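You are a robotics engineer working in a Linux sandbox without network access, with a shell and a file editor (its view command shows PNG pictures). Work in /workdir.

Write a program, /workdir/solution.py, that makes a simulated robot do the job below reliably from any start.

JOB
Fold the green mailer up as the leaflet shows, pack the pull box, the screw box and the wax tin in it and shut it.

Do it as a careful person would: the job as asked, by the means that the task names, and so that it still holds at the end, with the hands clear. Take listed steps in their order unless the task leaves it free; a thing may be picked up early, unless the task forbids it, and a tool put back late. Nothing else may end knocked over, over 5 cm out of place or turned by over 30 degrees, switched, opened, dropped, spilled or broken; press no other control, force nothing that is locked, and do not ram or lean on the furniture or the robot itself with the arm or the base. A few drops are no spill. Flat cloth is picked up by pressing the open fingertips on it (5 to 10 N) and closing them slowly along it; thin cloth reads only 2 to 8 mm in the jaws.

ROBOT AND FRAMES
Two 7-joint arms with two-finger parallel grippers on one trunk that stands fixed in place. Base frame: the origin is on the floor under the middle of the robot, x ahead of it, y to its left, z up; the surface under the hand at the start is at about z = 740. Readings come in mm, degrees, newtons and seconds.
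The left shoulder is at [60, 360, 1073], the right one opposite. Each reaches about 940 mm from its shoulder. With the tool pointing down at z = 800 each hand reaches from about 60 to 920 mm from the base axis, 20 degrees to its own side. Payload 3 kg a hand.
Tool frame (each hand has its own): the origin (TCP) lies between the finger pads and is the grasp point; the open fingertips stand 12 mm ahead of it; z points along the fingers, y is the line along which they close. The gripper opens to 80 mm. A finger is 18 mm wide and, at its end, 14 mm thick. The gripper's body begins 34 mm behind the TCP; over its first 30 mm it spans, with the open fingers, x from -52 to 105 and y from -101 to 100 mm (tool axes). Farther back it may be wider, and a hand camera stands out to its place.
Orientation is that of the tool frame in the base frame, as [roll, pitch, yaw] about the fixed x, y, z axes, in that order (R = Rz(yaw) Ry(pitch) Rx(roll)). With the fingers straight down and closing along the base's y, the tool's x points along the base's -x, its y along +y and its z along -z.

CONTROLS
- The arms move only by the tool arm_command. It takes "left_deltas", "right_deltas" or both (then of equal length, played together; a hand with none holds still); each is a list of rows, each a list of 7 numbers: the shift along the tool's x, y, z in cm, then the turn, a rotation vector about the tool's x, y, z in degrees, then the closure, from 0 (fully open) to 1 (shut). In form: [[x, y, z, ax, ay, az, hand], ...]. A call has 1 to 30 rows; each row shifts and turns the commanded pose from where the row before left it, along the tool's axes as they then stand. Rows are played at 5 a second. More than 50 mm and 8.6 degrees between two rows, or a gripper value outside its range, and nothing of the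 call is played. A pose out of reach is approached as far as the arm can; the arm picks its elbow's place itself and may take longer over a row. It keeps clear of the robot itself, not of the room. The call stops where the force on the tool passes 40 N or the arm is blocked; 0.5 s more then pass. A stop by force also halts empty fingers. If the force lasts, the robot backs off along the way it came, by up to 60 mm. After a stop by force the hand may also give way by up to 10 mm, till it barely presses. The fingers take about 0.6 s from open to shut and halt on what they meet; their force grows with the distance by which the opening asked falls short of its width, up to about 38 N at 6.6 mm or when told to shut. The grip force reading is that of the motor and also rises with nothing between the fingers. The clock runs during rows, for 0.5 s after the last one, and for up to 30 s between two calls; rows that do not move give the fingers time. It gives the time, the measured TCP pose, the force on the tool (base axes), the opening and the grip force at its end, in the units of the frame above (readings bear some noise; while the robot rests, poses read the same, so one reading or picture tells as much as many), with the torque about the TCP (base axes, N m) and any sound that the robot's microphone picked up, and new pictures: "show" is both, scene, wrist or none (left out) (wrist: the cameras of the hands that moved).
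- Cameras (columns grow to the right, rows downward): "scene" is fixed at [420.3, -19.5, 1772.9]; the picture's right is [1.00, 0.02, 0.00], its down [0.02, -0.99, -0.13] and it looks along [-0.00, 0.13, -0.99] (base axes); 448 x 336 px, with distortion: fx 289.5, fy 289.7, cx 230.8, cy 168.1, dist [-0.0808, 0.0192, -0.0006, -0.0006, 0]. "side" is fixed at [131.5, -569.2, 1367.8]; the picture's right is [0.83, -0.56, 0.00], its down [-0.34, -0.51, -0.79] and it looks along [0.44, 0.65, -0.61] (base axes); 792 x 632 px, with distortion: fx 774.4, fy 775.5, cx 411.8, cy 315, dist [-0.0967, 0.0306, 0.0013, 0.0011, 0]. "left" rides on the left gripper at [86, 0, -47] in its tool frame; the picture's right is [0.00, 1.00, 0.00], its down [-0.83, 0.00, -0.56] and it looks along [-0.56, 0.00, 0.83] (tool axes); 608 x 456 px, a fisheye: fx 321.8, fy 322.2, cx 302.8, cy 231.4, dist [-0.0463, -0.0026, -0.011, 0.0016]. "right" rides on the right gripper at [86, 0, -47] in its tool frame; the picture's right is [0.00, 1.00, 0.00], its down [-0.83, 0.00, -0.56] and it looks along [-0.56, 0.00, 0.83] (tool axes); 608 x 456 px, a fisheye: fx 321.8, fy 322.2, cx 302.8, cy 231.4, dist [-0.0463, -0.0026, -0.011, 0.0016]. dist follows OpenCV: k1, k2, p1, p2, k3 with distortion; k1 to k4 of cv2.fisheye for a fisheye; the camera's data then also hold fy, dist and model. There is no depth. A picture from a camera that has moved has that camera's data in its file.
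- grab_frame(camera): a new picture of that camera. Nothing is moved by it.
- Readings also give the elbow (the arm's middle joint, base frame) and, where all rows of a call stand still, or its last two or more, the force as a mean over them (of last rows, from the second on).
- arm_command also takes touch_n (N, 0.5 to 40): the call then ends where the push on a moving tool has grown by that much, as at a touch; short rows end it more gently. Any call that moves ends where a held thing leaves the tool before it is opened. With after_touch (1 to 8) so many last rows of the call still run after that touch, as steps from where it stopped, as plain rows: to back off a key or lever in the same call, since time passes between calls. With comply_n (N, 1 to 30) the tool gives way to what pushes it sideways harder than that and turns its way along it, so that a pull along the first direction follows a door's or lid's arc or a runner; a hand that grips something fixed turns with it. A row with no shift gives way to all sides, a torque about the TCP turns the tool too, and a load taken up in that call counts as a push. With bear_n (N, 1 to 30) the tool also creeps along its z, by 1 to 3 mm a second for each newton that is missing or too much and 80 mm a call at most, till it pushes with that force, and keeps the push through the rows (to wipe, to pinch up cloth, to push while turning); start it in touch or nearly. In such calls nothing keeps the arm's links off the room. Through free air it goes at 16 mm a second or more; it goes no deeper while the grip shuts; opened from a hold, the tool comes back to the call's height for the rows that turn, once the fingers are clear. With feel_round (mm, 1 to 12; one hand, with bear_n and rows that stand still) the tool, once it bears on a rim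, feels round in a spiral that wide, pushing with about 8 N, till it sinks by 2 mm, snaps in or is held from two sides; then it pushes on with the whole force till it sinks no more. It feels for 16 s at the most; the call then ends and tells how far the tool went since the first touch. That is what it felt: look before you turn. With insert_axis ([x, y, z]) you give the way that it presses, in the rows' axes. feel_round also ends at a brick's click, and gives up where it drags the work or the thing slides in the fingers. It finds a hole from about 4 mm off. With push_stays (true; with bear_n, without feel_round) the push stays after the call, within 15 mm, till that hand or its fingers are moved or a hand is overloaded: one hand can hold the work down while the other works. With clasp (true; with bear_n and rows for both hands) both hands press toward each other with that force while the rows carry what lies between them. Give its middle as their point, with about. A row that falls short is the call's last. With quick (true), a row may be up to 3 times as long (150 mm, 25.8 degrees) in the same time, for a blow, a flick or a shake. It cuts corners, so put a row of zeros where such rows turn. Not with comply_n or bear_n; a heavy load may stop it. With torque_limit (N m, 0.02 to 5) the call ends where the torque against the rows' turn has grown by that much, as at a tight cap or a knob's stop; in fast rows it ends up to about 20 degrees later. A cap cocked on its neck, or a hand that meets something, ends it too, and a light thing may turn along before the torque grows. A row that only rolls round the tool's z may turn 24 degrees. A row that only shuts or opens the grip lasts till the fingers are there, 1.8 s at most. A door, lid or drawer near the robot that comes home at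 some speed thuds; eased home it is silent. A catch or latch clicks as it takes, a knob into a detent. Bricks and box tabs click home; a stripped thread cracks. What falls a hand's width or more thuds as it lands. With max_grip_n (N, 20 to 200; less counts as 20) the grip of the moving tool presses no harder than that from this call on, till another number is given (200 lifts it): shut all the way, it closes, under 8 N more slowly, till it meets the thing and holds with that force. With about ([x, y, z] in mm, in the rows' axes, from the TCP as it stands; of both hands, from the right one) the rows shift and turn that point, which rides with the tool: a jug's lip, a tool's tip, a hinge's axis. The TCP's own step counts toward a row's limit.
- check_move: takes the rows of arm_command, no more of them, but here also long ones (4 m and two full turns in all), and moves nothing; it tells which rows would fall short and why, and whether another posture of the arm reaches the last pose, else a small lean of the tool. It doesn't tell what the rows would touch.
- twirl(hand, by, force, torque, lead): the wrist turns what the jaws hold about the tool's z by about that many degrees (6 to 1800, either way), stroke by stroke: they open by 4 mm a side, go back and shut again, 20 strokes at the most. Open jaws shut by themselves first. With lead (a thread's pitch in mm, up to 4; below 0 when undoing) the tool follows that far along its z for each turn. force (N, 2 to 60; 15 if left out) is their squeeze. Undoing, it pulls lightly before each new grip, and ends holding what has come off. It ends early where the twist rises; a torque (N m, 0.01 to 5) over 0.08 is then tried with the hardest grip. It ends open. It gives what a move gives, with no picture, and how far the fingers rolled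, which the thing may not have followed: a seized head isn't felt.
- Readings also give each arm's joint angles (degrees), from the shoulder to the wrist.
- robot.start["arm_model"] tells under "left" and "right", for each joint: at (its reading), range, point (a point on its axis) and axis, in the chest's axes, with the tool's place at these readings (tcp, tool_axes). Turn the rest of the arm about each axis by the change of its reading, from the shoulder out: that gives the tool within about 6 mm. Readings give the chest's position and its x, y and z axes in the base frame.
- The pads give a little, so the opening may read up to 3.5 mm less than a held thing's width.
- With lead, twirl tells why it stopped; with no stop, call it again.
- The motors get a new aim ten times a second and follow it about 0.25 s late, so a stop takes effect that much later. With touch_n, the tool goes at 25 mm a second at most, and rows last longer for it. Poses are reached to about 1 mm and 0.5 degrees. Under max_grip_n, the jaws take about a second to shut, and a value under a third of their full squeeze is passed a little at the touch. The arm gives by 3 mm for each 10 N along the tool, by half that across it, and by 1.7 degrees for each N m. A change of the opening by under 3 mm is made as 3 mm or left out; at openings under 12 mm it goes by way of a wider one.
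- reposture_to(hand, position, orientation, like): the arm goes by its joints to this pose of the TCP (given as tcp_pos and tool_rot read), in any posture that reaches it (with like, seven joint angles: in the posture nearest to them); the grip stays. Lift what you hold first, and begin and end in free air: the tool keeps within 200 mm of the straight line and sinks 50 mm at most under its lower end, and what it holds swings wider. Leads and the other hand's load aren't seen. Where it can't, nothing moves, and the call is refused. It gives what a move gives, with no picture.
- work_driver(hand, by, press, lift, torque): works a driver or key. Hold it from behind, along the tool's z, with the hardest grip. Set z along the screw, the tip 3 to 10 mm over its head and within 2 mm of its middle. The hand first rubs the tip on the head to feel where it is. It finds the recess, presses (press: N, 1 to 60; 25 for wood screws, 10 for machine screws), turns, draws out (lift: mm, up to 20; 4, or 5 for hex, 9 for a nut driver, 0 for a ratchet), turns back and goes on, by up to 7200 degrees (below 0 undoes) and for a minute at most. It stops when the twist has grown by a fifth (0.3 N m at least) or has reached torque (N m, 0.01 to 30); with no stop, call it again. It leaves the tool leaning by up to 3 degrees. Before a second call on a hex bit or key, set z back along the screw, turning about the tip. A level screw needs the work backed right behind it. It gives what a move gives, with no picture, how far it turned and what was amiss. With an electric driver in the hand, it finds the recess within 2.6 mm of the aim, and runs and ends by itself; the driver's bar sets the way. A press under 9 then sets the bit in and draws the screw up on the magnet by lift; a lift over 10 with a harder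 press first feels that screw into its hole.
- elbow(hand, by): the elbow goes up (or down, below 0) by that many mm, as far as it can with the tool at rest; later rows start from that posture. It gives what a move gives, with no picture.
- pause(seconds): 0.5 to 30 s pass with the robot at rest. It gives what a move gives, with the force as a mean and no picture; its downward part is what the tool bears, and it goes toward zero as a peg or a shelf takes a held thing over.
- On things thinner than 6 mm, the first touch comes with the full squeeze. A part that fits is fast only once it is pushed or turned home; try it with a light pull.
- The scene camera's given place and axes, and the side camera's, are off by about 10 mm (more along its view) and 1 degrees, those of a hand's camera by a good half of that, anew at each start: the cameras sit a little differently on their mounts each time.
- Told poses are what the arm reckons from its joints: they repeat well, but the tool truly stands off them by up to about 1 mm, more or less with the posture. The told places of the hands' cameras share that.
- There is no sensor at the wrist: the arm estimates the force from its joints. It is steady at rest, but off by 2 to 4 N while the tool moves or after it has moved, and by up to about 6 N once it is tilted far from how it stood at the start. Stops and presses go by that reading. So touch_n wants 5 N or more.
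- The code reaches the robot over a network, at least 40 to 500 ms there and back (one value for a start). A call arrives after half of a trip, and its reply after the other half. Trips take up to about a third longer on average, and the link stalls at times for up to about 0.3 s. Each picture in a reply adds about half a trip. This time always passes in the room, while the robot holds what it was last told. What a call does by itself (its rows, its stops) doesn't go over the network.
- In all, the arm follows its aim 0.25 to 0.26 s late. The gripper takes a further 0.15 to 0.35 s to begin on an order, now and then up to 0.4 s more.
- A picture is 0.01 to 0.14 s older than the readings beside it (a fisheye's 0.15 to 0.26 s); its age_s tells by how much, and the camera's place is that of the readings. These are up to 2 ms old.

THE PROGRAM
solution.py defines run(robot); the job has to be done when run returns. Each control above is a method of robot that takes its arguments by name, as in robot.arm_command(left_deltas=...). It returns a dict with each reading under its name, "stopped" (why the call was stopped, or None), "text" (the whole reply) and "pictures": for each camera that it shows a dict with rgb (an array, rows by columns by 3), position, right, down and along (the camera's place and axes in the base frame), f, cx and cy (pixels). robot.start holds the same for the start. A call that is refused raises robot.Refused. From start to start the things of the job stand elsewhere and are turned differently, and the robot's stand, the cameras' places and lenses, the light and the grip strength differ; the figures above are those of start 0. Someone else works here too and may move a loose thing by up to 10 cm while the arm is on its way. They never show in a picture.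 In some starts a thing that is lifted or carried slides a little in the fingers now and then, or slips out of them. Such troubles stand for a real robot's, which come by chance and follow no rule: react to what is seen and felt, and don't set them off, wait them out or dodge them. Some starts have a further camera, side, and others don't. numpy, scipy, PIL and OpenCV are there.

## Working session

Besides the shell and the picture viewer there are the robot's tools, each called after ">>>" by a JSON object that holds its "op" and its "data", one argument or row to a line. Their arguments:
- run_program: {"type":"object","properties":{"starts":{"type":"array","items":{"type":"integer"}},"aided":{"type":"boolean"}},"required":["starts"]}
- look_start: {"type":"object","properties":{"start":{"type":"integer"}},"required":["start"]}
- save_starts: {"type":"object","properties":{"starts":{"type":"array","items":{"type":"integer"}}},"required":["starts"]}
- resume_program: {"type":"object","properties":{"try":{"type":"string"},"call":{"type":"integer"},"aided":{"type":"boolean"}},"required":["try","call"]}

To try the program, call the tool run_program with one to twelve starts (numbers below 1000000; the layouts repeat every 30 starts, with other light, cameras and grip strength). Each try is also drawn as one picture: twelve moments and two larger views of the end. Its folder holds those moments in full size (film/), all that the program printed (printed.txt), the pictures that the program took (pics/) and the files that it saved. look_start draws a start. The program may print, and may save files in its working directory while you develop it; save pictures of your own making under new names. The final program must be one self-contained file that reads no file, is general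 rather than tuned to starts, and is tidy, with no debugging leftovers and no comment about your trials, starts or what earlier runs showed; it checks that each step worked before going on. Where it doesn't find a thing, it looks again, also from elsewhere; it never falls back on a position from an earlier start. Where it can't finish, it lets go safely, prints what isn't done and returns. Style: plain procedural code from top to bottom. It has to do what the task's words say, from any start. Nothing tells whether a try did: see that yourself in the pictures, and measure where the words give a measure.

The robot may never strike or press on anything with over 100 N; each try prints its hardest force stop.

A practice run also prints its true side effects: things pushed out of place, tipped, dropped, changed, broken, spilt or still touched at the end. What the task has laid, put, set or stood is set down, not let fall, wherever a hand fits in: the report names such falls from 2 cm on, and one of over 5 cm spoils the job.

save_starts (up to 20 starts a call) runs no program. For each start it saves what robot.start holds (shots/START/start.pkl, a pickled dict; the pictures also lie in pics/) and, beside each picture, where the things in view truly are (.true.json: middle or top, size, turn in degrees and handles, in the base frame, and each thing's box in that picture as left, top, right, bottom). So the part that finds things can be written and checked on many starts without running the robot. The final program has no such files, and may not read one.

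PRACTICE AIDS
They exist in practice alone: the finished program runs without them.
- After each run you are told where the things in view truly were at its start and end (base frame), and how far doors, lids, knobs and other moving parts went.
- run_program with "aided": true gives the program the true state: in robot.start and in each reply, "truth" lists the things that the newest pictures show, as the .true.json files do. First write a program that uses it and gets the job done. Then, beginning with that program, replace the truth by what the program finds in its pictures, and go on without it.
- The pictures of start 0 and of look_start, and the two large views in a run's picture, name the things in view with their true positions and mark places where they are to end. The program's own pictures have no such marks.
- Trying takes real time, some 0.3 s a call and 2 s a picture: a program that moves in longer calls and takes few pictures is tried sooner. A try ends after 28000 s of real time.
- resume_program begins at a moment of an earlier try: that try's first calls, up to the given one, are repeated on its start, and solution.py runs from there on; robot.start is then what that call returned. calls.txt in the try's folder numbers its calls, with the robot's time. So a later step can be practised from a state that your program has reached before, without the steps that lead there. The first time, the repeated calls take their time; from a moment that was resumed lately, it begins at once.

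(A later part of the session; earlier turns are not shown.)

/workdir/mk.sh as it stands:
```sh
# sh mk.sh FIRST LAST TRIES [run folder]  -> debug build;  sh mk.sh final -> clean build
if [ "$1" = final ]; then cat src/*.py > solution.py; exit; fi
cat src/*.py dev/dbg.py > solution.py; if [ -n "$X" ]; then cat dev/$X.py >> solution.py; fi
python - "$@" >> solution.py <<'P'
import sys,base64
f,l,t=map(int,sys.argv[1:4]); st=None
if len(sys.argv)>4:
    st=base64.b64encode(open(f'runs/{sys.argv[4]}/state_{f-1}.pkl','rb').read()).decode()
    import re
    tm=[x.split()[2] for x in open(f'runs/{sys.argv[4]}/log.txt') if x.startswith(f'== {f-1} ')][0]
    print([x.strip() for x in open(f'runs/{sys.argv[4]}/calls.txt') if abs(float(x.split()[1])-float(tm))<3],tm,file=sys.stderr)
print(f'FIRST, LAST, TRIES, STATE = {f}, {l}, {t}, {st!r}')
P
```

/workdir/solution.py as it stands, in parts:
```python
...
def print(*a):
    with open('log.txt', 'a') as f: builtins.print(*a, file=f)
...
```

```bash
cd /workdir; sh mk.sh final; python -m py_compile solution.py && wc -l solution.py; grep -n -i "truth\|open(\|pickle\|debug\|start [0-9]\|trial run\|TODO" solution.py; python - <<'P'
import ast,re
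s=open('/workdir/solution.py').read(); t=ast.parse(s)
for n in t.body:
    if isinstance(n,ast.FunctionDef) and len(re.findall(r'\b'+n.name+r'\b',s))<2: print('unused',n.name)
print(max(map(len,s.splitlines())))
P
diff dev/solution_080.py solution.py | grep -c '^[<>]'; sed -n '/^def bring_in/,/^def slide_to_back/p' solution.py
```

```text
1436 solution.py
unused run
147
149
def bring_in(hand, name, span, R, place):
    """Carries a thing low to the mailer's side, lifts it over the wall and dips it in above a place (u, v)."""
    low, high, dipped = THINGS[name][2] + np.array([25, 76, 47])
    beside = (125 + THINGS[name][0] / 2) * SIDE[hand]
    S['things'][name] = None
    try:
        go(hand, ([place[0], 1.15 * beside, low], R, None), ([place[0], beside, high], R, None),
           ([*place, high], R, None), ([*place, dipped], R, None), step=25)
        require(holds(hand, span), f'the {name} slipped out')
    except Setback:
        S['fell'][name] = measured(hand)[0]
        raise


def slide_mailer(y):
    """Draws the open mailer sideways by its front wall."""
    hand = 'left' if y > S['model']['y'] else 'right'
    make_way(OTHER[hand])
    take_front_wall(hand, 26, y)
    leave_front_wall(hand)
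    look()


def topple(name):
    """Rolls over a thing that stands on its side, with a push outward and upward; returns where it should then lie."""
    (x, y, yaw), hand = S['things'][name], nearer_hand(name)
    _, thickness, height = extent(name, 'on its side')
    R = downward(90 * SIDE[hand] + wrap(yaw, 180))

    def push(*offsets):
        return {hand: [put([x, y, TABLE + height - 15] + R @ [ahead - thickness / 2, 0, -up], R, (9, 0, 12), 0) for ahead, up in offsets]}

    play(push((-20, 120), (-20, -5)), step=20)
    play(push((-5, -5), (12, 12), (32, 18), (32, 80)), step=4)
    return np.array([x, y]) + R[:2, 0] * (thickness + height) / 2


def recover(name):
    """Draws the mailer away from where a thing fell, so that it leans on nothing, and sees that it lies flat."""
    place = S['fell'][name]
    hand = 'left' if place[1] > S['model']['y'] else 'right'
    if abs(place[1] - S['model']['y']) < 200:
        slide_mailer(place[1] - 240 * SIDE[hand])
    seen = spot(overview(), name, place + 70 * SIDE[hand] * ACROSS, 190, LIES)
    place = place if seen is None else seen
    make_way(OTHER[hand])
    for _ in range(6):
        rise(hand, 220)
        swing(hand, (np.array([max(place[0] + 70, 400), place[1], TABLE + 220]), downward(180), 80))
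        S['things'][name] = seen = spot(photograph(hand), name, place, 90, LIES)
        if seen is not None and np.linalg.norm(seen[:2] - place[:2]) > 20:
            place = seen
        elif seen is not None and S['lies'][name] == 'on its side':
            place = topple(name)
        else:
            del S['fell'][name]
            return
    raise Setback(f'the {name} does not lie flat')


def make_room(name, span):
    """Gives the hand room to close on this span of a thing, and has the mailer stand in the middle."""
    hand, y = nearer_hand(name), locate(name)[1]
    cramped = room_to_grasp(name, *choose_grasp(name, hand, [span])) < 5
    if cramped and abs(y - S['model']['y']) < 230:
        slide_mailer(y - 240 * SIDE[hand])
    if cramped or (abs(S['model']['y']) > 25 and SIDE[hand] * y < 300):
        set_aside(name)
    if abs(S['model']['y']) > 25:
        slide_mailer(0)


def lay_across(name, span):
    """Sets the long box down across the middle of the floor, with the hand leaning clear of the lid."""
    hand = pick(name, [span])[0]
    bring_in(hand, name, span, rot(ACROSS, -10) @ downward(90 * SIDE[hand]), (0, 0))
    go(hand, ([6, 0, 41], None, None), step=8)
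    grip(hand, span + 6)
    go(hand, ([0, 0, 75], None, None), ([-20, 0, 140], None, None), step=10)
    return hand, False


def lay_in_front(name, span):
    """Sets a small thing before the long box, out of the flap's way; without room there it goes on top."""
    length, breadth, height = THINGS[name]
    hand = pick(name, [span])[0]
    lanes = [side * (54.5 - length / 2) for side in (-SIDE[hand], SIDE[hand])]
    places = [(min(free_until(v, length - 8), 5) - breadth / 2 - 1.5, v, 3) for v in lanes if free_until(v, length - 8) - breadth > -52]
    u, v, ground = places[0] if places else (26, -lanes[0], 30)
    bring_in(hand, name, span, downward(180), (u, 0.85 * v))
    go(hand, ([u, v, ground + height + 12.5], None, None), step=7)
    shift(hand, [3, 0, 0])
    grip(hand, span + 5.5)
    shift(hand, [0, 0, 40], [-10, 0, 120], step=10)
    return hand, not places


def lies_inside(name):
    place = np.append(locate(name)[:2], TABLE)
    origin, turn = mailer_frame()
    return (np.abs((place - origin) @ turn)[:2] < (45, 70)).all()


def pack(name, span, lay):
    """Packs a thing, held by this span, unless it is seen to lie inside already."""
    def gained(marks):
        return marks.sum() > S['contents'].sum() + 700

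    look()
    marks = contents('right') if S['things'][name] is None else S['contents']
    if not gained(marks) and name in S['fell']:
        recover(name)
    if not gained(marks) and not lies_inside(name):
        make_room(name, span)
        hand, stacked = lay(name, span)
        marks = contents(hand)
        require(stacked or gained(marks), f'the {name} is not seen inside')
    S['contents'] = marks


def slide_to_back():
```

>>> {"op": "run_program", "data": {
  "starts": [122,123,124,125,126,127,128,129,130,131,132,133]
}}

```text
start 122: the program ran to its end; ended at 1182 s after 483 calls; force stops 0; side effects: none; picture: runs/090_start122/film.png
truly, at the start (base frame, mm): green mailer middle [380.0, 88.0, 741.0], turned -95.0 degrees; pull box middle [494.0, 335.0, 753.0], turned -100.0 degrees; green mailer inside top [384.0, 88.0, 743.0], turned -95.0 degrees; screw box middle [386.0, -291.0, 748.0], turned -98.0 degrees; wax tin middle [480.0, -307.0, 749.0], turned -96.0 degrees; green mailer left lid wing middle [560.0, 176.0, 741.0], turned to 0.0 degrees (shut 90.0, open 0.0); green mailer right inner wall middle [363.0, -99.0, 741.0], turned to 0.0 degrees (shut 90.0, open 0.0); green mailer left back ear middle [474.0, 195.0, 741.0], turned to 0.0 degrees (shut 90.0, open 0.0); green mailer right lid wing middle [541.0, -30.0, 741.0], turned to 0.0 degrees (shut 90.0, open 0.0); green mailer right back ear middle [454.0, -34.0, 741.0], turned to 0.0 degrees (shut 90.0, open 0.0); green mailer lid middle [550.0, 73.0, 741.0], turned to -0.0 degrees (shut 90.0, open 0.0); green mailer right wall top middle [366.0, -67.0, 741.0], turned to 0.0 degrees (shut 90.0, open 0.0); green mailer tuck flap middle [630.0, 66.0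, 741.0], turned to -0.0 degrees (shut 90.0, open 0.0); green mailer back wall middle [466.0, 81.0, 741.0], turned to -0.0 degrees (shut 90.0, open 0.0); green mailer right outer wall middle [369.0, -34.0, 741.0], turned to -0.0 degrees (shut 90.0, open 0.0); mailer leaflet middle [824.0, 32.0, 873.0], turned -97.0 degrees
truly, at the end (base frame, mm): green mailer middle [445.0, -1.0, 741.0], turned -89.0 degrees; pull box middle [475.0, 0.0, 756.0], turned 91.0 degrees; green mailer inside top [449.0, -1.0, 743.0], turned -89.0 degrees; screw box middle [432.0, 27.0, 751.0], turned -89.0 degrees; wax tin middle [425.0, -33.0, 752.0], turned -124.0 degrees; green mailer right wall top middle [446.0, -91.0, 800.0], turned to 92.7 degrees (shut 90.0, open 0.0); green mailer left wall top middle [444.0, 89.0, 801.0], turned to 90.1 degrees (shut 90.0, open 0.0); green mailer right outer wall middle [446.0, -95.0, 771.0], turned to 89.5 degrees (shut 90.0, open 0.0); green mailer left outer wall middle [444.0, 92.0, 771.0], turned to 89.5 degrees (shut 90.0, open 0.0); green mailer right lid wing middle [447.0, -84.0, 776.0], turned to 89.0 degrees (shut 90.0, open 0.0); green mailer right front ear middle [414.0, -92.0, 770.0], turned to 89.5 degrees (shut 90.0, open 0.0); green mailer right inner wall middle [446.0, -88.0, 771.0], turned to 86.6 degrees (shut 90.0, open 0.0); green mailer right back ear middle [477.0, -91.0, 769.0], turned to 89.5 degrees (shut 90.0, open 0.0); green mailer left lid wing middle [445.0, 81.0, 777.0], turned to 89.0 degrees (shut 90.0, open 0.0); green mailer left inner wall middle [444.0, 85.0, 771.0], turned to 89.2 degrees (shut 90.0, open 0.0); green mailer left back ear middle [475.0, 89.0, 769.0], turned to 89.5 degrees (shut 90.0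, open 0.0)
truly, parts that move: green mailer left lid wing turns from 90 (shut) to 0 (open) degrees: 0 at the start, 0 to 146.9 on the way, 89 at the end; green mailer right inner wall turns from 90 (shut) to 0 (open) degrees: 0 at the start, -0.5 to 109 on the way, 86.6 at the end; green mailer left back ear turns from 90 (shut) to 0 (open) degrees: 0 at the start, -0.2 to 135.9 on the way, 89.5 at the end; green mailer right lid wing turns from 90 (shut) to 0 (open) degrees: 0 at the start, 0 to 147.8 on the way, 89 at the end; green mailer right back ear turns from 90 (shut) to 0 (open) degrees: 0 at the start, -0.3 to 146.7 on the way, 89.5 at the end; green mailer lid turns from 90 (shut) to 0 (open) degrees: -0 at the start, -108.5 to 91.4 on the way, 91.4 at the end; green mailer right wall top turns from 90 (shut) to 0 (open) degrees: 0 at the start, -0.5 to 98.1 on the way, 92.7 at the end; green mailer tuck flap turns from 90 (shut) to 0 (open) degrees: -0 at the start, -0 to 109.2 on the way, 88.1 at the end
The mailer is folded, packed and shut.

start 123: the program ran to its end; ended at 1160 s after 508 calls; force stops 0; side effects: none; picture: runs/090_start123/film.png
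truly, at the start (base frame, mm): green mailer middle [380.0, 25.0, 741.0], turned -63.0 degrees; pull box middle [516.0, 303.0, 753.0], turned 109.0 degrees; green mailer inside top [384.0, 26.0, 743.0], turned -63.0 degrees; screw box middle [409.0, -284.0, 748.0], turned -119.0 degrees; wax tin middle [553.0, -294.0, 749.0], turned -89.0 degrees; green mailer left lid wing middle [487.0, 194.0, 741.0], turned to 0.0 degrees (shut 90.0, open 0.0); green mailer left back ear middle [405.0, 165.0, 741.0], turned to 0.0 degrees (shut 90.0, open 0.0); green mailer lid middle [533.0, 101.0, 741.0], turned to -0.0 degrees (shut 90.0, open 0.0); green mailer back wall middle [457.0, 63.0, 741.0], turned to -0.0 degrees (shut 90.0, open 0.0); green mailer tuck flap middle [605.0, 137.0, 741.0], turned to -0.0 degrees (shut 90.0, open 0.0); green mailer left outer wall middle [325.0, 135.0, 741.0], turned to -0.0 degrees (shut 90.0, open 0.0); green mailer left wall top middle [311.0, 164.0, 741.0], turned to 0.0 degrees (shut 90.0, open 0.0); green mailer left inner wall middle [296.0, 193.0, 741.0], turned to 0.0 degrees (shut 90.0, open 0.0); green mailer right inner wall middle [464.0, -144.0, 741.0], turned to 0.0 degrees (shut 90.0, open 0.0); green mailer right lid wing middle [580.0, 8.0, 741.0], turned to 0.0 degrees (shut 90.0, open 0.0); green mailer right wall top middle [450.0, -115.0, 741.0], turned to 0.0 degrees (shut 90.0, open 0.0)
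truly, at the end (base frame, mm): green mailer middle [443.0, -1.0, 741.0], turned -90.0 degrees; pull box middle [473.0, -2.0, 756.0], turned 90.0 degrees; green mailer inside top [447.0, -1.0, 743.0], turned -90.0 degrees; screw box middle [430.0, 25.0, 751.0], turned -90.0 degrees; wax tin middle [422.0, -32.0, 752.0], turned -119.0 degrees; green mailer right wall top middle [443.0, -91.0, 800.0], turned to 92.5 degrees (shut 90.0, open 0.0); green mailer left wall top middle [443.0, 89.0, 800.0], turned to 90.8 degrees (shut 90.0, open 0.0); green mailer right outer wall middle [443.0, -95.0, 771.0], turned to 89.5 degrees (shut 90.0, open 0.0); green mailer left outer wall middle [443.0, 92.0, 771.0], turned to 89.5 degrees (shut 90.0, open 0.0); green mailer right lid wing middle [444.0, -84.0, 776.0], turned to 89.1 degrees (shut 90.0, open 0.0); green mailer right inner wall middle [443.0, -88.0, 771.0], turned to 86.8 degrees (shut 90.0, open 0.0); green mailer right back ear middle [474.0, -91.0, 769.0], turned to 89.5 degrees (shut 90.0, open 0.0); green mailer right front ear middle [411.0, -91.0, 770.0], turned to 89.5 degrees (shut 90.0, open 0.0); green mailer left lid wing middle [443.0, 81.0, 777.0], turned to 89.0 degrees (shut 90.0, open 0.0); green mailer left inner wall middle [443.0, 85.0, 771.0], turned to 88.5 degrees (shut 90.0, open 0.0); green mailer left back ear middle [474.0, 89.0, 769.0], turned to 89.5 degrees (shut 90.0, open 0.0)
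truly, parts that move: green mailer left lid wing turns from 90 (shut) to 0 (open) degrees: 0 at the start, -0.1 to 148 on the way, 89 at the end; green mailer left back ear turns from 90 (shut) to 0 (open) degrees: 0 at the start, -0.5 to 135.2 on the way, 89.5 at the end; green mailer lid turns from 90 (shut) to 0 (open) degrees: -0 at the start, -108.6 to 91.4 on the way, 91.4 at the end; green mailer back wall turns from 90 (shut) to 0 (open) degrees: -0 at the start, -0 to 137.9 on the way, 91 at the end; green mailer tuck flap turns from 90 (shut) to 0 (open) degrees: -0 at the start, -0 to 109.3 on the way, 88.1 at the end; green mailer left outer wall turns from 90 (shut) to 0 (open) degrees: -0 at the start, -0.9 to 90.5 on the way, 89.5 at the end; green mailer left wall top turns from 90 (shut) to 0 (open) degrees: 0 at the start, 0 to 98.4 on the way, 90.8 at the end; green mailer left inner wall turns from 90 (shut) to 0 (open) degrees: 0 at the start, 0 to 112.2 on the way, 88.5 at the end
Could not pack the wax tin: stopped in row 5 (right hand): the force on the tool changed by as much as was asked; the commanded pose now lies on the row's line, as far along as the tool got
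The mailer is folded, packed and shut.

start 124: the program ran to its end; ended at 1082 s after 485 calls; force stops 0; side effects: none; picture: runs/090_start124/film.png
truly, at the start (base frame, mm): green mailer middle [406.0, 10.0, 741.0], turned -68.0 degrees; pull box middle [518.0, 380.0, 753.0], turned 152.0 degrees; green mailer inside top [410.0, 11.0, 743.0], turned -68.0 degrees; screw box middle [431.0, -293.0, 748.0], turned -62.0 degrees; wax tin middle [542.0, -294.0, 749.0], turned -64.0 degrees; green mailer left lid wing middle [525.0, 171.0, 741.0], turned to 0.0 degrees (shut 90.0, open 0.0); green mailer left back ear middle [441.0, 148.0, 741.0], turned to 0.0 degrees (shut 90.0, open 0.0); green mailer lid middle [564.0, 74.0, 741.0], turned to -0.0 degrees (shut 90.0, open 0.0); green mailer tuck flap middle [638.0, 105.0, 741.0], turned to -0.0 degrees (shut 90.0, open 0.0); green mailer back wall middle [486.0, 42.0, 741.0], turned to -0.0 degrees (shut 90.0, open 0.0); green mailer right inner wall middle [478.0, -164.0, 741.0], turned to 0.0 degrees (shut 90.0, open 0.0); green mailer left outer wall middle [359.0, 123.0, 741.0], turned to -0.0 degrees (shut 90.0, open 0.0); green mailer left wall top middle [347.0, 154.0, 741.0], turned to 0.0 degrees (shut 90.0, open 0.0); green mailer left inner wall middle [334.0, 184.0, 741.0], turned to 0.0 degrees (shut 90.0, open 0.0); green mailer right wall top middle [465.0, -135.0, 741.0], turned to 0.0 degrees (shut 90.0, open 0.0); green mailer right lid wing middle [604.0, -21.0, 741.0], turned to 0.0 degrees (shut 90.0, open 0.0)
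truly, at the end (base frame, mm): green mailer middle [449.0, 0.0, 741.0], turned -89.0 degrees; pull box middle [479.0, -2.0, 756.0], turned 90.0 degrees; green mailer inside top [453.0, 0.0, 743.0], turned -89.0 degrees; screw box middle [436.0, 27.0, 751.0], turned -90.0 degrees; wax tin middle [427.0, -32.0, 752.0], turned -93.0 degrees; green mailer right wall top middle [450.0, -91.0, 800.0], turned to 92.6 degrees (shut 90.0, open 0.0); green mailer left wall top middle [448.0, 90.0, 800.0], turned to 92.9 degrees (shut 90.0, open 0.0); green mailer right outer wall middle [450.0, -94.0, 771.0], turned to 89.5 degrees (shut 90.0, open 0.0); green mailer left outer wall middle [448.0, 93.0, 771.0], turned to 89.5 degrees (shut 90.0, open 0.0); green mailer right lid wing middle [450.0, -83.0, 776.0], turned to 89.0 degrees (shut 90.0, open 0.0); green mailer left lid wing middle [449.0, 82.0, 777.0], turned to 89.1 degrees (shut 90.0, open 0.0); green mailer right inner wall middle [450.0, -87.0, 771.0], turned to 86.7 degrees (shut 90.0, open 0.0); green mailer right front ear middle [418.0, -91.0, 770.0], turned to 89.5 degrees (shut 90.0, open 0.0); green mailer left back ear middle [479.0, 90.0, 769.0], turned to 89.5 degrees (shut 90.0, open 0.0); green mailer left inner wall middle [448.0, 86.0, 771.0], turned to 86.4 degrees (shut 90.0, open 0.0); green mailer right back ear middle [481.0, -90.0, 769.0], turned to 89.5 degrees (shut 90.0, open 0.0)
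truly, parts that move: green mailer left lid wing turns from 90 (shut) to 0 (open) degrees: 0 at the start, 0 to 149.5 on the way, 89.1 at the end; green mailer left back ear turns from 90 (shut) to 0 (open) degrees: 0 at the start, -0.2 to 134.3 on the way, 89.5 at the end; green mailer lid turns from 90 (shut) to 0 (open) degrees: -0 at the start, -108.5 to 91.5 on the way, 91.5 at the end; green mailer tuck flap turns from 90 (shut) to 0 (open) degrees: -0 at the start, -0 to 109.2 on the way, 88.1 at the end; green mailer back wall turns from 90 (shut) to 0 (open) degrees: -0 at the start, -0 to 137.8 on the way, 91 at the end; green mailer right inner wall turns from 90 (shut) to 0 (open) degrees: 0 at the start, -0.9 to 109.9 on the way, 86.7 at the end; green mailer left outer wall turns from 90 (shut) to 0 (open) degrees: -0 at the start, -1 to 90.5 on the way, 89.5 at the end; green mailer left wall top turns from 90 (shut) to 0 (open) degrees: 0 at the start, 0 to 99.3 on the way, 92.9 at the end
The mailer is folded, packed and shut.

start 125: the program ran to its end; ended at 1114 s after 486 calls; force stops 0; side effects: none; picture: runs/090_start125/film.png
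truly, at the start (base frame, mm): green mailer middle [530.0, 64.0, 741.0], turned -91.0 degrees; pull box middle [689.0, 394.0, 753.0], turned 155.0 degrees; green mailer inside top [534.0, 63.0, 743.0], turned -91.0 degrees; screw box middle [587.0, -278.0, 748.0], turned -101.0 degrees; wax tin middle [677.0, -294.0, 749.0], turned -102.0 degrees; green mailer left back ear middle [617.0, 177.0, 741.0], turned to 0.0 degrees (shut 90.0, open 0.0); green mailer left lid wing middle [704.0, 164.0, 741.0], turned to 0.0 degrees (shut 90.0, open 0.0); green mailer left inner wall middle [534.0, 252.0, 741.0], turned to 0.0 degrees (shut 90.0, open 0.0); green mailer left wall top middle [533.0, 219.0, 741.0], turned to 0.0 degrees (shut 90.0, open 0.0); green mailer left outer wall middle [533.0, 186.0, 741.0], turned to -0.0 degrees (shut 90.0, open 0.0); green mailer right inner wall middle [527.0, -125.0, 741.0], turned to 0.0 degrees (shut 90.0, open 0.0); green mailer right back ear middle [613.0, -53.0, 741.0], turned to 0.0 degrees (shut 90.0, open 0.0); green mailer right wall top middle [528.0, -92.0, 741.0], turned to 0.0 degrees (shut 90.0, open 0.0); green mailer right lid wing middle [700.0, -43.0, 741.0], turned to 0.0 degrees (shut 90.0, open 0.0); green mailer back wall middle [617.0, 62.0, 741.0], turned to -0.0 degrees (shut 90.0, open 0.0); green mailer lid middle [701.0, 60.0, 741.0], turned to -0.0 degrees (shut 90.0, open 0.0)
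truly, at the end (base frame, mm): green mailer middle [489.0, 0.0, 741.0], turned -90.0 degrees; pull box middle [519.0, 0.0, 756.0], turned 90.0 degrees; green mailer inside top [493.0, 0.0, 743.0], turned -90.0 degrees; screw box middle [476.0, 26.0, 751.0], turned -91.0 degrees; wax tin middle [469.0, -31.0, 752.0], turned -131.0 degrees; green mailer left wall top middle [489.0, 90.0, 800.0], turned to 90.5 degrees (shut 90.0, open 0.0); green mailer right wall top middle [489.0, -90.0, 800.0], turned to 92.7 degrees (shut 90.0, open 0.0); green mailer right outer wall middle [489.0, -93.0, 771.0], turned to 89.5 degrees (shut 90.0, open 0.0); green mailer left outer wall middle [489.0, 94.0, 771.0], turned to 89.5 degrees (shut 90.0, open 0.0); green mailer right lid wing middle [489.0, -82.0, 776.0], turned to 89.0 degrees (shut 90.0, open 0.0); green mailer left lid wing middle [490.0, 82.0, 777.0], turned to 89.0 degrees (shut 90.0, open 0.0); green mailer left inner wall middle [489.0, 86.0, 771.0], turned to 88.8 degrees (shut 90.0, open 0.0); green mailer right inner wall middle [489.0, -86.0, 771.0], turned to 86.6 degrees (shut 90.0, open 0.0); green mailer left front ear middle [457.0, 90.0, 770.0], turned to 89.5 degrees (shut 90.0, open 0.0); green mailer right back ear middle [520.0, -90.0, 769.0], turned to 89.5 degrees (shut 90.0, open 0.0); green mailer right front ear middle [457.0, -90.0, 770.0], turned to 89.5 degrees (shut 90.0, open 0.0)
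truly, parts that move: green mailer left back ear turns from 90 (shut) to 0 (open) degrees: 0 at the start, 0 to 134 on the way, 89.5 at the end; green mailer left lid wing turns from 90 (shut) to 0 (open) degrees: 0 at the start, 0 to 148.1 on the way, 89 at the end; green mailer left inner wall turns from 90 (shut) to 0 (open) degrees: 0 at the start, -0.7 to 110.3 on the way, 88.8 at the end; green mailer left wall top turns from 90 (shut) to 0 (open) degrees: 0 at the start, -0.6 to 98 on the way, 90.5 at the end; green mailer left outer wall turns from 90 (shut) to 0 (open) degrees: -0 at the start, -0.9 to 90.5 on the way, 89.5 at the end; green mailer right inner wall turns from 90 (shut) to 0 (open) degrees: 0 at the start, -1.1 to 106.6 on the way, 86.6 at the end; green mailer right back ear turns from 90 (shut) to 0 (open) degrees: 0 at the start, -0.1 to 145.8 on the way, 89.5 at the end; green mailer right wall top turns from 90 (shut) to 0 (open) degrees: 0 at the start, -1.3 to 98 on the way, 92.7 at the end
The mailer is folded, packed and shut.

start 126: the program ran to its end; ended at 1243 s after 544 calls; force stops 0; side effects: none; picture: runs/090_start126/film.png
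truly, at the start (base frame, mm): green mailer middle [381.0, 13.0, 741.0], turned -62.0 degrees; pull box middle [520.0, 281.0, 753.0], turned 177.0 degrees; green mailer inside top [384.0, 15.0, 743.0], turned -62.0 degrees; screw box middle [457.0, -366.0, 748.0], turned -109.0 degrees; wax tin middle [548.0, -326.0, 749.0], turned -118.0 degrees; green mailer tuck flap middle [602.0, 131.0, 741.0], turned to -0.0 degrees (shut 90.0, open 0.0); green mailer lid middle [531.0, 93.0, 741.0], turned to -0.0 degrees (shut 90.0, open 0.0); green mailer right lid wing middle [580.0, 2.0, 741.0], turned to 0.0 degrees (shut 90.0, open 0.0); green mailer left lid wing middle [483.0, 185.0, 741.0], turned to 0.0 degrees (shut 90.0, open 0.0); green mailer back wall middle [457.0, 54.0, 741.0], turned to -0.0 degrees (shut 90.0, open 0.0); green mailer right back ear middle [509.0, -49.0, 741.0], turned to 0.0 degrees (shut 90.0, open 0.0); green mailer left back ear middle [401.0, 154.0, 741.0], turned to 0.0 degrees (shut 90.0, open 0.0); green mailer right inner wall middle [469.0, -153.0, 741.0], turned to 0.0 degrees (shut 90.0, open 0.0); green mailer right wall top middle [454.0, -125.0, 741.0], turned to 0.0 degrees (shut 90.0, open 0.0); green mailer right outer wall middle [438.0, -96.0, 741.0], turned to -0.0 degrees (shut 90.0, open 0.0); green mailer left outer wall middle [323.0, 122.0, 741.0], turned to -0.0 degrees (shut 90.0, open 0.0)
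truly, at the end (base frame, mm): green mailer middle [448.0, -2.0, 741.0], turned -90.0 degrees; pull box middle [478.0, -1.0, 756.0], turned 90.0 degrees; green mailer inside top [452.0, -2.0, 743.0], turned -90.0 degrees; screw box middle [436.0, 25.0, 751.0], turned -90.0 degrees; green mailer right wall top middle [449.0, -92.0, 800.0], turned to 92.6 degrees (shut 90.0, open 0.0); green mailer left wall top middle [448.0, 89.0, 801.0], turned to 90.3 degrees (shut 90.0, open 0.0); green mailer right outer wall middle [449.0, -95.0, 771.0], turned to 89.5 degrees (shut 90.0, open 0.0); green mailer left outer wall middle [448.0, 92.0, 771.0], turned to 89.5 degrees (shut 90.0, open 0.0); green mailer right lid wing middle [450.0, -84.0, 776.0], turned to 89.0 degrees (shut 90.0, open 0.0); green mailer right inner wall middle [449.0, -88.0, 771.0], turned to 86.7 degrees (shut 90.0, open 0.0); green mailer right front ear middle [417.0, -92.0, 770.0], turned to 89.5 degrees (shut 90.0, open 0.0); green mailer right back ear middle [480.0, -92.0, 769.0], turned to 89.5 degrees (shut 90.0, open 0.0); green mailer left lid wing middle [448.0, 81.0, 777.0], turned to 89.0 degrees (shut 90.0, open 0.0); green mailer left inner wall middle [448.0, 85.0, 771.0], turned to 89.1 degrees (shut 90.0, open 0.0); green mailer left back ear middle [479.0, 89.0, 769.0], turned to 89.5 degrees (shut 90.0, open 0.0); green mailer left front ear middle [416.0, 88.0, 770.0], turned to 89.5 degrees (shut 90.0, open 0.0)
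truly, parts that move: green mailer tuck flap turns from 90 (shut) to 0 (open) degrees: -0 at the start, -0 to 109 on the way, 88.3 at the end; green mailer lid turns from 90 (shut) to 0 (open) degrees: -0 at the start, -107.5 to 91.3 on the way, 91.3 at the end; green mailer right lid wing turns from 90 (shut) to 0 (open) degrees: 0 at the start, 0 to 149.1 on the way, 89 at the end; green mailer left lid wing turns from 90 (shut) to 0 (open) degrees: 0 at the start, 0 to 148.6 on the way, 89 at the end; green mailer back wall turns from 90 (shut) to 0 (open) degrees: -0 at the start, -0 to 137.6 on the way, 91.1 at the end; green mailer right back ear turns from 90 (shut) to 0 (open) degrees: 0 at the start, 0 to 148.5 on the way, 89.5 at the end; green mailer left back ear turns from 90 (shut) to 0 (open) degrees: 0 at the start, 0 to 135.6 on the way, 89.5 at the end; green mailer right inner wall turns from 90 (shut) to 0 (open) degrees: 0 at the start, 0 to 109.4 on the way, 86.7 at the end
Could not clear the space round it: the fingers missed the screw box
Could not pack the pull box: stopped in row 9 (left hand): the held thing left the tool; the commanded pose is now the measured one
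The mailer is folded, packed and shut.

start 127: the program ran to its end; ended at 1164 s after 484 calls; force stops 0; side effects: none; picture: runs/090_start127/film.png
truly, at the start (base frame, mm): green mailer middle [447.0, 101.0, 741.0], turned -78.0 degrees; pull box middle [537.0, 494.0, 753.0], turned 164.0 degrees; green mailer inside top [451.0, 101.0, 743.0], turned -78.0 degrees; screw box middle [440.0, -199.0, 748.0], turned -87.0 degrees; wax tin middle [578.0, -189.0, 749.0], turned -92.0 degrees; green mailer right inner wall middle [486.0, -84.0, 741.0], turned to 0.0 degrees (shut 90.0, open 0.0); green mailer right wall top middle [479.0, -52.0, 741.0], turned to 0.0 degrees (shut 90.0, open 0.0); green mailer right outer wall middle [472.0, -20.0, 741.0], turned to -0.0 degrees (shut 90.0, open 0.0); green mailer left lid wing middle [593.0, 237.0, 741.0], turned to 0.0 degrees (shut 90.0, open 0.0); green mailer right back ear middle [553.0, 6.0, 741.0], turned to 0.0 degrees (shut 90.0, open 0.0); green mailer right front ear middle [388.0, -29.0, 741.0], turned to -0.0 degrees (shut 90.0, open 0.0); green mailer left back ear middle [506.0, 230.0, 741.0], turned to 0.0 degrees (shut 90.0, open 0.0); green mailer right lid wing middle [636.0, 34.0, 741.0], turned to 0.0 degrees (shut 90.0, open 0.0); green mailer lid middle [614.0, 136.0, 741.0], turned to -0.0 degrees (shut 90.0, open 0.0); green mailer tuck flap middle [693.0, 152.0, 741.0], turned to -0.0 degrees (shut 90.0, open 0.0); mailer leaflet middle [877.0, 183.0, 873.0], turned -108.0 degrees
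truly, at the end (base frame, mm): green mailer middle [448.0, -2.0, 741.0], turned -89.0 degrees; pull box middle [478.0, -1.0, 756.0], turned 90.0 degrees; green mailer inside top [452.0, -2.0, 743.0], turned -89.0 degrees; screw box middle [434.0, 25.0, 751.0], turned -91.0 degrees; wax tin middle [429.0, -33.0, 752.0], turned -120.0 degrees; green mailer right wall top middle [449.0, -92.0, 800.0], turned to 93.6 degrees (shut 90.0, open 0.0); green mailer left wall top middle [447.0, 88.0, 800.0], turned to 90.7 degrees (shut 90.0, open 0.0); green mailer right outer wall middle [449.0, -95.0, 771.0], turned to 89.5 degrees (shut 90.0, open 0.0); green mailer left outer wall middle [447.0, 92.0, 771.0], turned to 89.5 degrees (shut 90.0, open 0.0); green mailer right lid wing middle [450.0, -84.0, 776.0], turned to 89.0 degrees (shut 90.0, open 0.0); green mailer right inner wall middle [449.0, -88.0, 771.0], turned to 85.7 degrees (shut 90.0, open 0.0); green mailer right front ear middle [417.0, -92.0, 770.0], turned to 89.5 degrees (shut 90.0, open 0.0); green mailer right back ear middle [480.0, -92.0, 769.0], turned to 89.5 degrees (shut 90.0, open 0.0); green mailer left lid wing middle [448.0, 81.0, 777.0], turned to 89.0 degrees (shut 90.0, open 0.0); green mailer left inner wall middle [447.0, 85.0, 771.0], turned to 88.6 degrees (shut 90.0, open 0.0); green mailer left back ear middle [478.0, 89.0, 769.0], turned to 89.5 degrees (shut 90.0, open 0.0)
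truly, parts that move: green mailer right inner wall turns from 90 (shut) to 0 (open) degrees: 0 at the start, -0.6 to 98.7 on the way, 85.7 at the end; green mailer right wall top turns from 90 (shut) to 0 (open) degrees: 0 at the start, -0.7 to 98.2 on the way, 93.6 at the end; green mailer right outer wall turns from 90 (shut) to 0 (open) degrees: -0 at the start, -2.5 to 90.4 on the way, 89.5 at the end; green mailer left lid wing turns from 90 (shut) to 0 (open) degrees: 0 at the start, 0 to 148.9 on the way, 89 at the end; green mailer right back ear turns from 90 (shut) to 0 (open) degrees: 0 at the start, -0.3 to 146.3 on the way, 89.5 at the end; green mailer right front ear turns from 90 (shut) to 0 (open) degrees: -0 at the start, -48 to 146.1 on the way, 89.5 at the end; green mailer left back ear turns from 90 (shut) to 0 (open) degrees: 0 at the start, -0.1 to 136.3 on the way, 89.5 at the end; green mailer right lid wing turns from 90 (shut) to 0 (open) degrees: 0 at the start, 0 to 147.9 on the way, 89 at the end
Could not clear the space round it: the fingers missed the screw box
The mailer is folded, packed and shut.

start 128: the program ran to its end; ended at 1348 s after 666 calls; force stops 1, the hardest at 40 N; side effects: none; picture: runs/090_start128/film.png
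truly, at the start (base frame, mm): green mailer middle [382.0, -23.0, 741.0], turned -127.0 degrees; pull box middle [504.0, 282.0, 753.0], turned -158.0 degrees; green mailer inside top [385.0, -25.0, 743.0], turned -127.0 degrees; screw box middle [437.0, -303.0, 748.0], turned -70.0 degrees; wax tin middle [553.0, -327.0, 749.0], turned -75.0 degrees; green mailer right lid wing middle [458.0, -208.0, 741.0], turned to 0.0 degrees (shut 90.0, open 0.0); green mailer tuck flap middle [584.0, -172.0, 741.0], turned to -0.0 degrees (shut 90.0, open 0.0); green mailer left inner wall middle [494.0, 128.0, 741.0], turned to 0.0 degrees (shut 90.0, open 0.0); green mailer left back ear middle [518.0, 19.0, 741.0], turned to 0.0 degrees (shut 90.0, open 0.0); green mailer left wall top middle [475.0, 102.0, 741.0], turned to 0.0 degrees (shut 90.0, open 0.0); green mailer left lid wing middle [581.0, -42.0, 741.0], turned to 0.0 degrees (shut 90.0, open 0.0); mailer leaflet middle [833.0, -72.0, 873.0], turned -92.0 degrees; green mailer lid middle [519.0, -124.0, 741.0], turned to -0.0 degrees (shut 90.0, open 0.0); green mailer left outer wall middle [455.0, 76.0, 741.0], turned to -0.0 degrees (shut 90.0, open 0.0); green mailer right back ear middle [382.0, -165.0, 741.0], turned to 0.0 degrees (shut 90.0, open 0.0); green mailer left front ear middle [382.0, 120.0, 741.0], turned to -0.0 degrees (shut 90.0, open 0.0)
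truly, at the end (base frame, mm): green mailer middle [448.0, -2.0, 741.0], turned -89.0 degrees; pull box middle [478.0, 0.0, 756.0], turned 90.0 degrees; green mailer inside top [452.0, -2.0, 743.0], turned -89.0 degrees; screw box middle [435.0, 26.0, 751.0], turned -90.0 degrees; wax tin middle [429.0, -34.0, 752.0], turned -122.0 degrees; green mailer right wall top middle [449.0, -92.0, 800.0], turned to 92.4 degrees (shut 90.0, open 0.0); green mailer left wall top middle [447.0, 89.0, 800.0], turned to 91.5 degrees (shut 90.0, open 0.0); green mailer right outer wall middle [449.0, -95.0, 771.0], turned to 89.5 degrees (shut 90.0, open 0.0); green mailer left outer wall middle [447.0, 92.0, 771.0], turned to 89.5 degrees (shut 90.0, open 0.0); green mailer right lid wing middle [450.0, -84.0, 776.0], turned to 89.0 degrees (shut 90.0, open 0.0); green mailer right inner wall middle [449.0, -88.0, 771.0], turned to 86.9 degrees (shut 90.0, open 0.0); green mailer right front ear middle [418.0, -92.0, 770.0], turned to 89.5 degrees (shut 90.0, open 0.0); green mailer right back ear middle [480.0, -91.0, 769.0], turned to 89.5 degrees (shut 90.0, open 0.0); green mailer left lid wing middle [448.0, 81.0, 777.0], turned to 89.0 degrees (shut 90.0, open 0.0); green mailer left inner wall middle [447.0, 85.0, 771.0], turned to 87.8 degrees (shut 90.0, open 0.0); green mailer left back ear middle [478.0, 89.0, 769.0], turned to 89.5 degrees (shut 90.0, open 0.0)
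truly, parts that move: green mailer right lid wing turns from 90 (shut) to 0 (open) degrees: 0 at the start, 0 to 149 on the way, 89 at the end; green mailer tuck flap turns from 90 (shut) to 0 (open) degrees: -0 at the start, -0 to 108.6 on the way, 88.3 at the end; green mailer left inner wall turns from 90 (shut) to 0 (open) degrees: 0 at the start, 0 to 111.5 on the way, 87.8 at the end; green mailer left back ear turns from 90 (shut) to 0 (open) degrees: 0 at the start, 0 to 137 on the way, 89.5 at the end; green mailer left wall top turns from 90 (shut) to 0 (open) degrees: 0 at the start, 0 to 98 on the way, 91.5 at the end; green mailer left lid wing turns from 90 (shut) to 0 (open) degrees: 0 at the start, 0 to 148.9 on the way, 89 at the end; green mailer lid turns from 90 (shut) to 0 (open) degrees: -0 at the start, -107.3 to 91.3 on the way, 91.3 at the end; green mailer left outer wall turns from 90 (shut) to 0 (open) degrees: -0 at the start, -0.9 to 90.4 on the way, 89.5 at the end
Could not clear the space round it: stopped in row 6 (left hand): the held thing left the tool; the commanded pose is now the measured one
Could not clear the space round it: stopped in row 6 (left hand): the held thing left the tool; the commanded pose is now the measured one
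Could not pack the pull box: stopped in row 17 (left hand): the held thing left the tool; the commanded pose is now the measured one
Could not pack the wax tin: stopped in row 11 (right hand): the held thing left the tool; the commanded pose is now the measured one
The mailer is folded, packed and shut.

start 129: the program ran to its end; ended at 1074 s after 467 calls; force stops 0; side effects: none; picture: runs/090_start129/film.png
truly, at the start (base frame, mm): green mailer middle [381.0, 79.0, 741.0], turned -118.0 degrees; pull box middle [496.0, 419.0, 753.0], turned -63.0 degrees; green mailer inside top [385.0, 77.0, 743.0], turned -118.0 degrees; screw box middle [425.0, -210.0, 748.0], turned -102.0 degrees; wax tin middle [503.0, -251.0, 749.0], turned -99.0 degrees; green mailer left inner wall middle [470.0, 245.0, 741.0], turned to 0.0 degrees (shut 90.0, open 0.0); green mailer left wall top middle [454.0, 216.0, 741.0], turned to 0.0 degrees (shut 90.0, open 0.0); green mailer left outer wall middle [439.0, 187.0, 741.0], turned to -0.0 degrees (shut 90.0, open 0.0); green mailer left back ear middle [510.0, 141.0, 741.0], turned to 0.0 degrees (shut 90.0, open 0.0); green mailer left front ear middle [360.0, 220.0, 741.0], turned to -0.0 degrees (shut 90.0, open 0.0); green mailer tuck flap middle [603.0, -39.0, 741.0], turned to -0.0 degrees (shut 90.0, open 0.0); green mailer right lid wing middle [484.0, -93.0, 741.0], turned to 0.0 degrees (shut 90.0, open 0.0); green mailer left lid wing middle [581.0, 90.0, 741.0], turned to 0.0 degrees (shut 90.0, open 0.0); mailer leaflet middle [820.0, -5.0, 873.0], turned -93.0 degrees; green mailer lid middle [532.0, -1.0, 741.0], turned to -0.0 degrees (shut 90.0, open 0.0); green mailer back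 wall middle [458.0, 38.0, 741.0], turned to -0.0 degrees (shut 90.0, open 0.0)
truly, at the end (base frame, mm): green mailer middle [449.0, -2.0, 741.0], turned -90.0 degrees; pull box middle [478.0, -1.0, 756.0], turned -90.0 degrees; green mailer inside top [453.0, -2.0, 743.0], turned -90.0 degrees; screw box middle [436.0, 26.0, 751.0], turned -90.0 degrees; wax tin middle [428.0, -33.0, 752.0], turned -129.0 degrees; green mailer right wall top middle [449.0, -92.0, 800.0], turned to 92.6 degrees (shut 90.0, open 0.0); green mailer left wall top middle [448.0, 89.0, 800.0], turned to 92.9 degrees (shut 90.0, open 0.0); green mailer right outer wall middle [449.0, -95.0, 771.0], turned to 89.5 degrees (shut 90.0, open 0.0); green mailer left outer wall middle [448.0, 92.0, 771.0], turned to 89.5 degrees (shut 90.0, open 0.0); green mailer right lid wing middle [449.0, -84.0, 776.0], turned to 89.0 degrees (shut 90.0, open 0.0); green mailer right inner wall middle [449.0, -88.0, 771.0], turned to 86.7 degrees (shut 90.0, open 0.0); green mailer right front ear middle [417.0, -92.0, 770.0], turned to 89.5 degrees (shut 90.0, open 0.0); green mailer right back ear middle [480.0, -92.0, 769.0], turned to 89.5 degrees (shut 90.0, open 0.0); green mailer left lid wing middle [449.0, 81.0, 777.0], turned to 89.0 degrees (shut 90.0, open 0.0); green mailer left inner wall middle [448.0, 85.0, 771.0], turned to 86.4 degrees (shut 90.0, open 0.0); green mailer left back ear middle [479.0, 89.0, 769.0], turned to 89.5 degrees (shut 90.0, open 0.0)
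truly, parts that move: green mailer left inner wall turns from 90 (shut) to 0 (open) degrees: 0 at the start, 0 to 109.3 on the way, 86.4 at the end; green mailer left wall top turns from 90 (shut) to 0 (open) degrees: 0 at the start, 0 to 98 on the way, 92.9 at the end; green mailer left outer wall turns from 90 (shut) to 0 (open) degrees: -0 at the start, -0.9 to 90.5 on the way, 89.5 at the end; green mailer left back ear turns from 90 (shut) to 0 (open) degrees: 0 at the start, -0.1 to 136.9 on the way, 89.5 at the end; green mailer left front ear turns from 90 (shut) to 0 (open) degrees: -0 at the start, -49.2 to 144.5 on the way, 89.5 at the end; green mailer tuck flap turns from 90 (shut) to 0 (open) degrees: -0 at the start, -0 to 108.6 on the way, 88.3 at the end; green mailer right lid wing turns from 90 (shut) to 0 (open) degrees: 0 at the start, 0 to 148.7 on the way, 89 at the end; green mailer left lid wing turns from 90 (shut) to 0 (open) degrees: 0 at the start, 0 to 148 on the way, 89 at the end
The mailer is folded, packed and shut.

start 130: the program ran to its end; ended at 1215 s after 539 calls; force stops 2, the hardest at 40 N; side effects: none; picture: runs/090_start130/film.png
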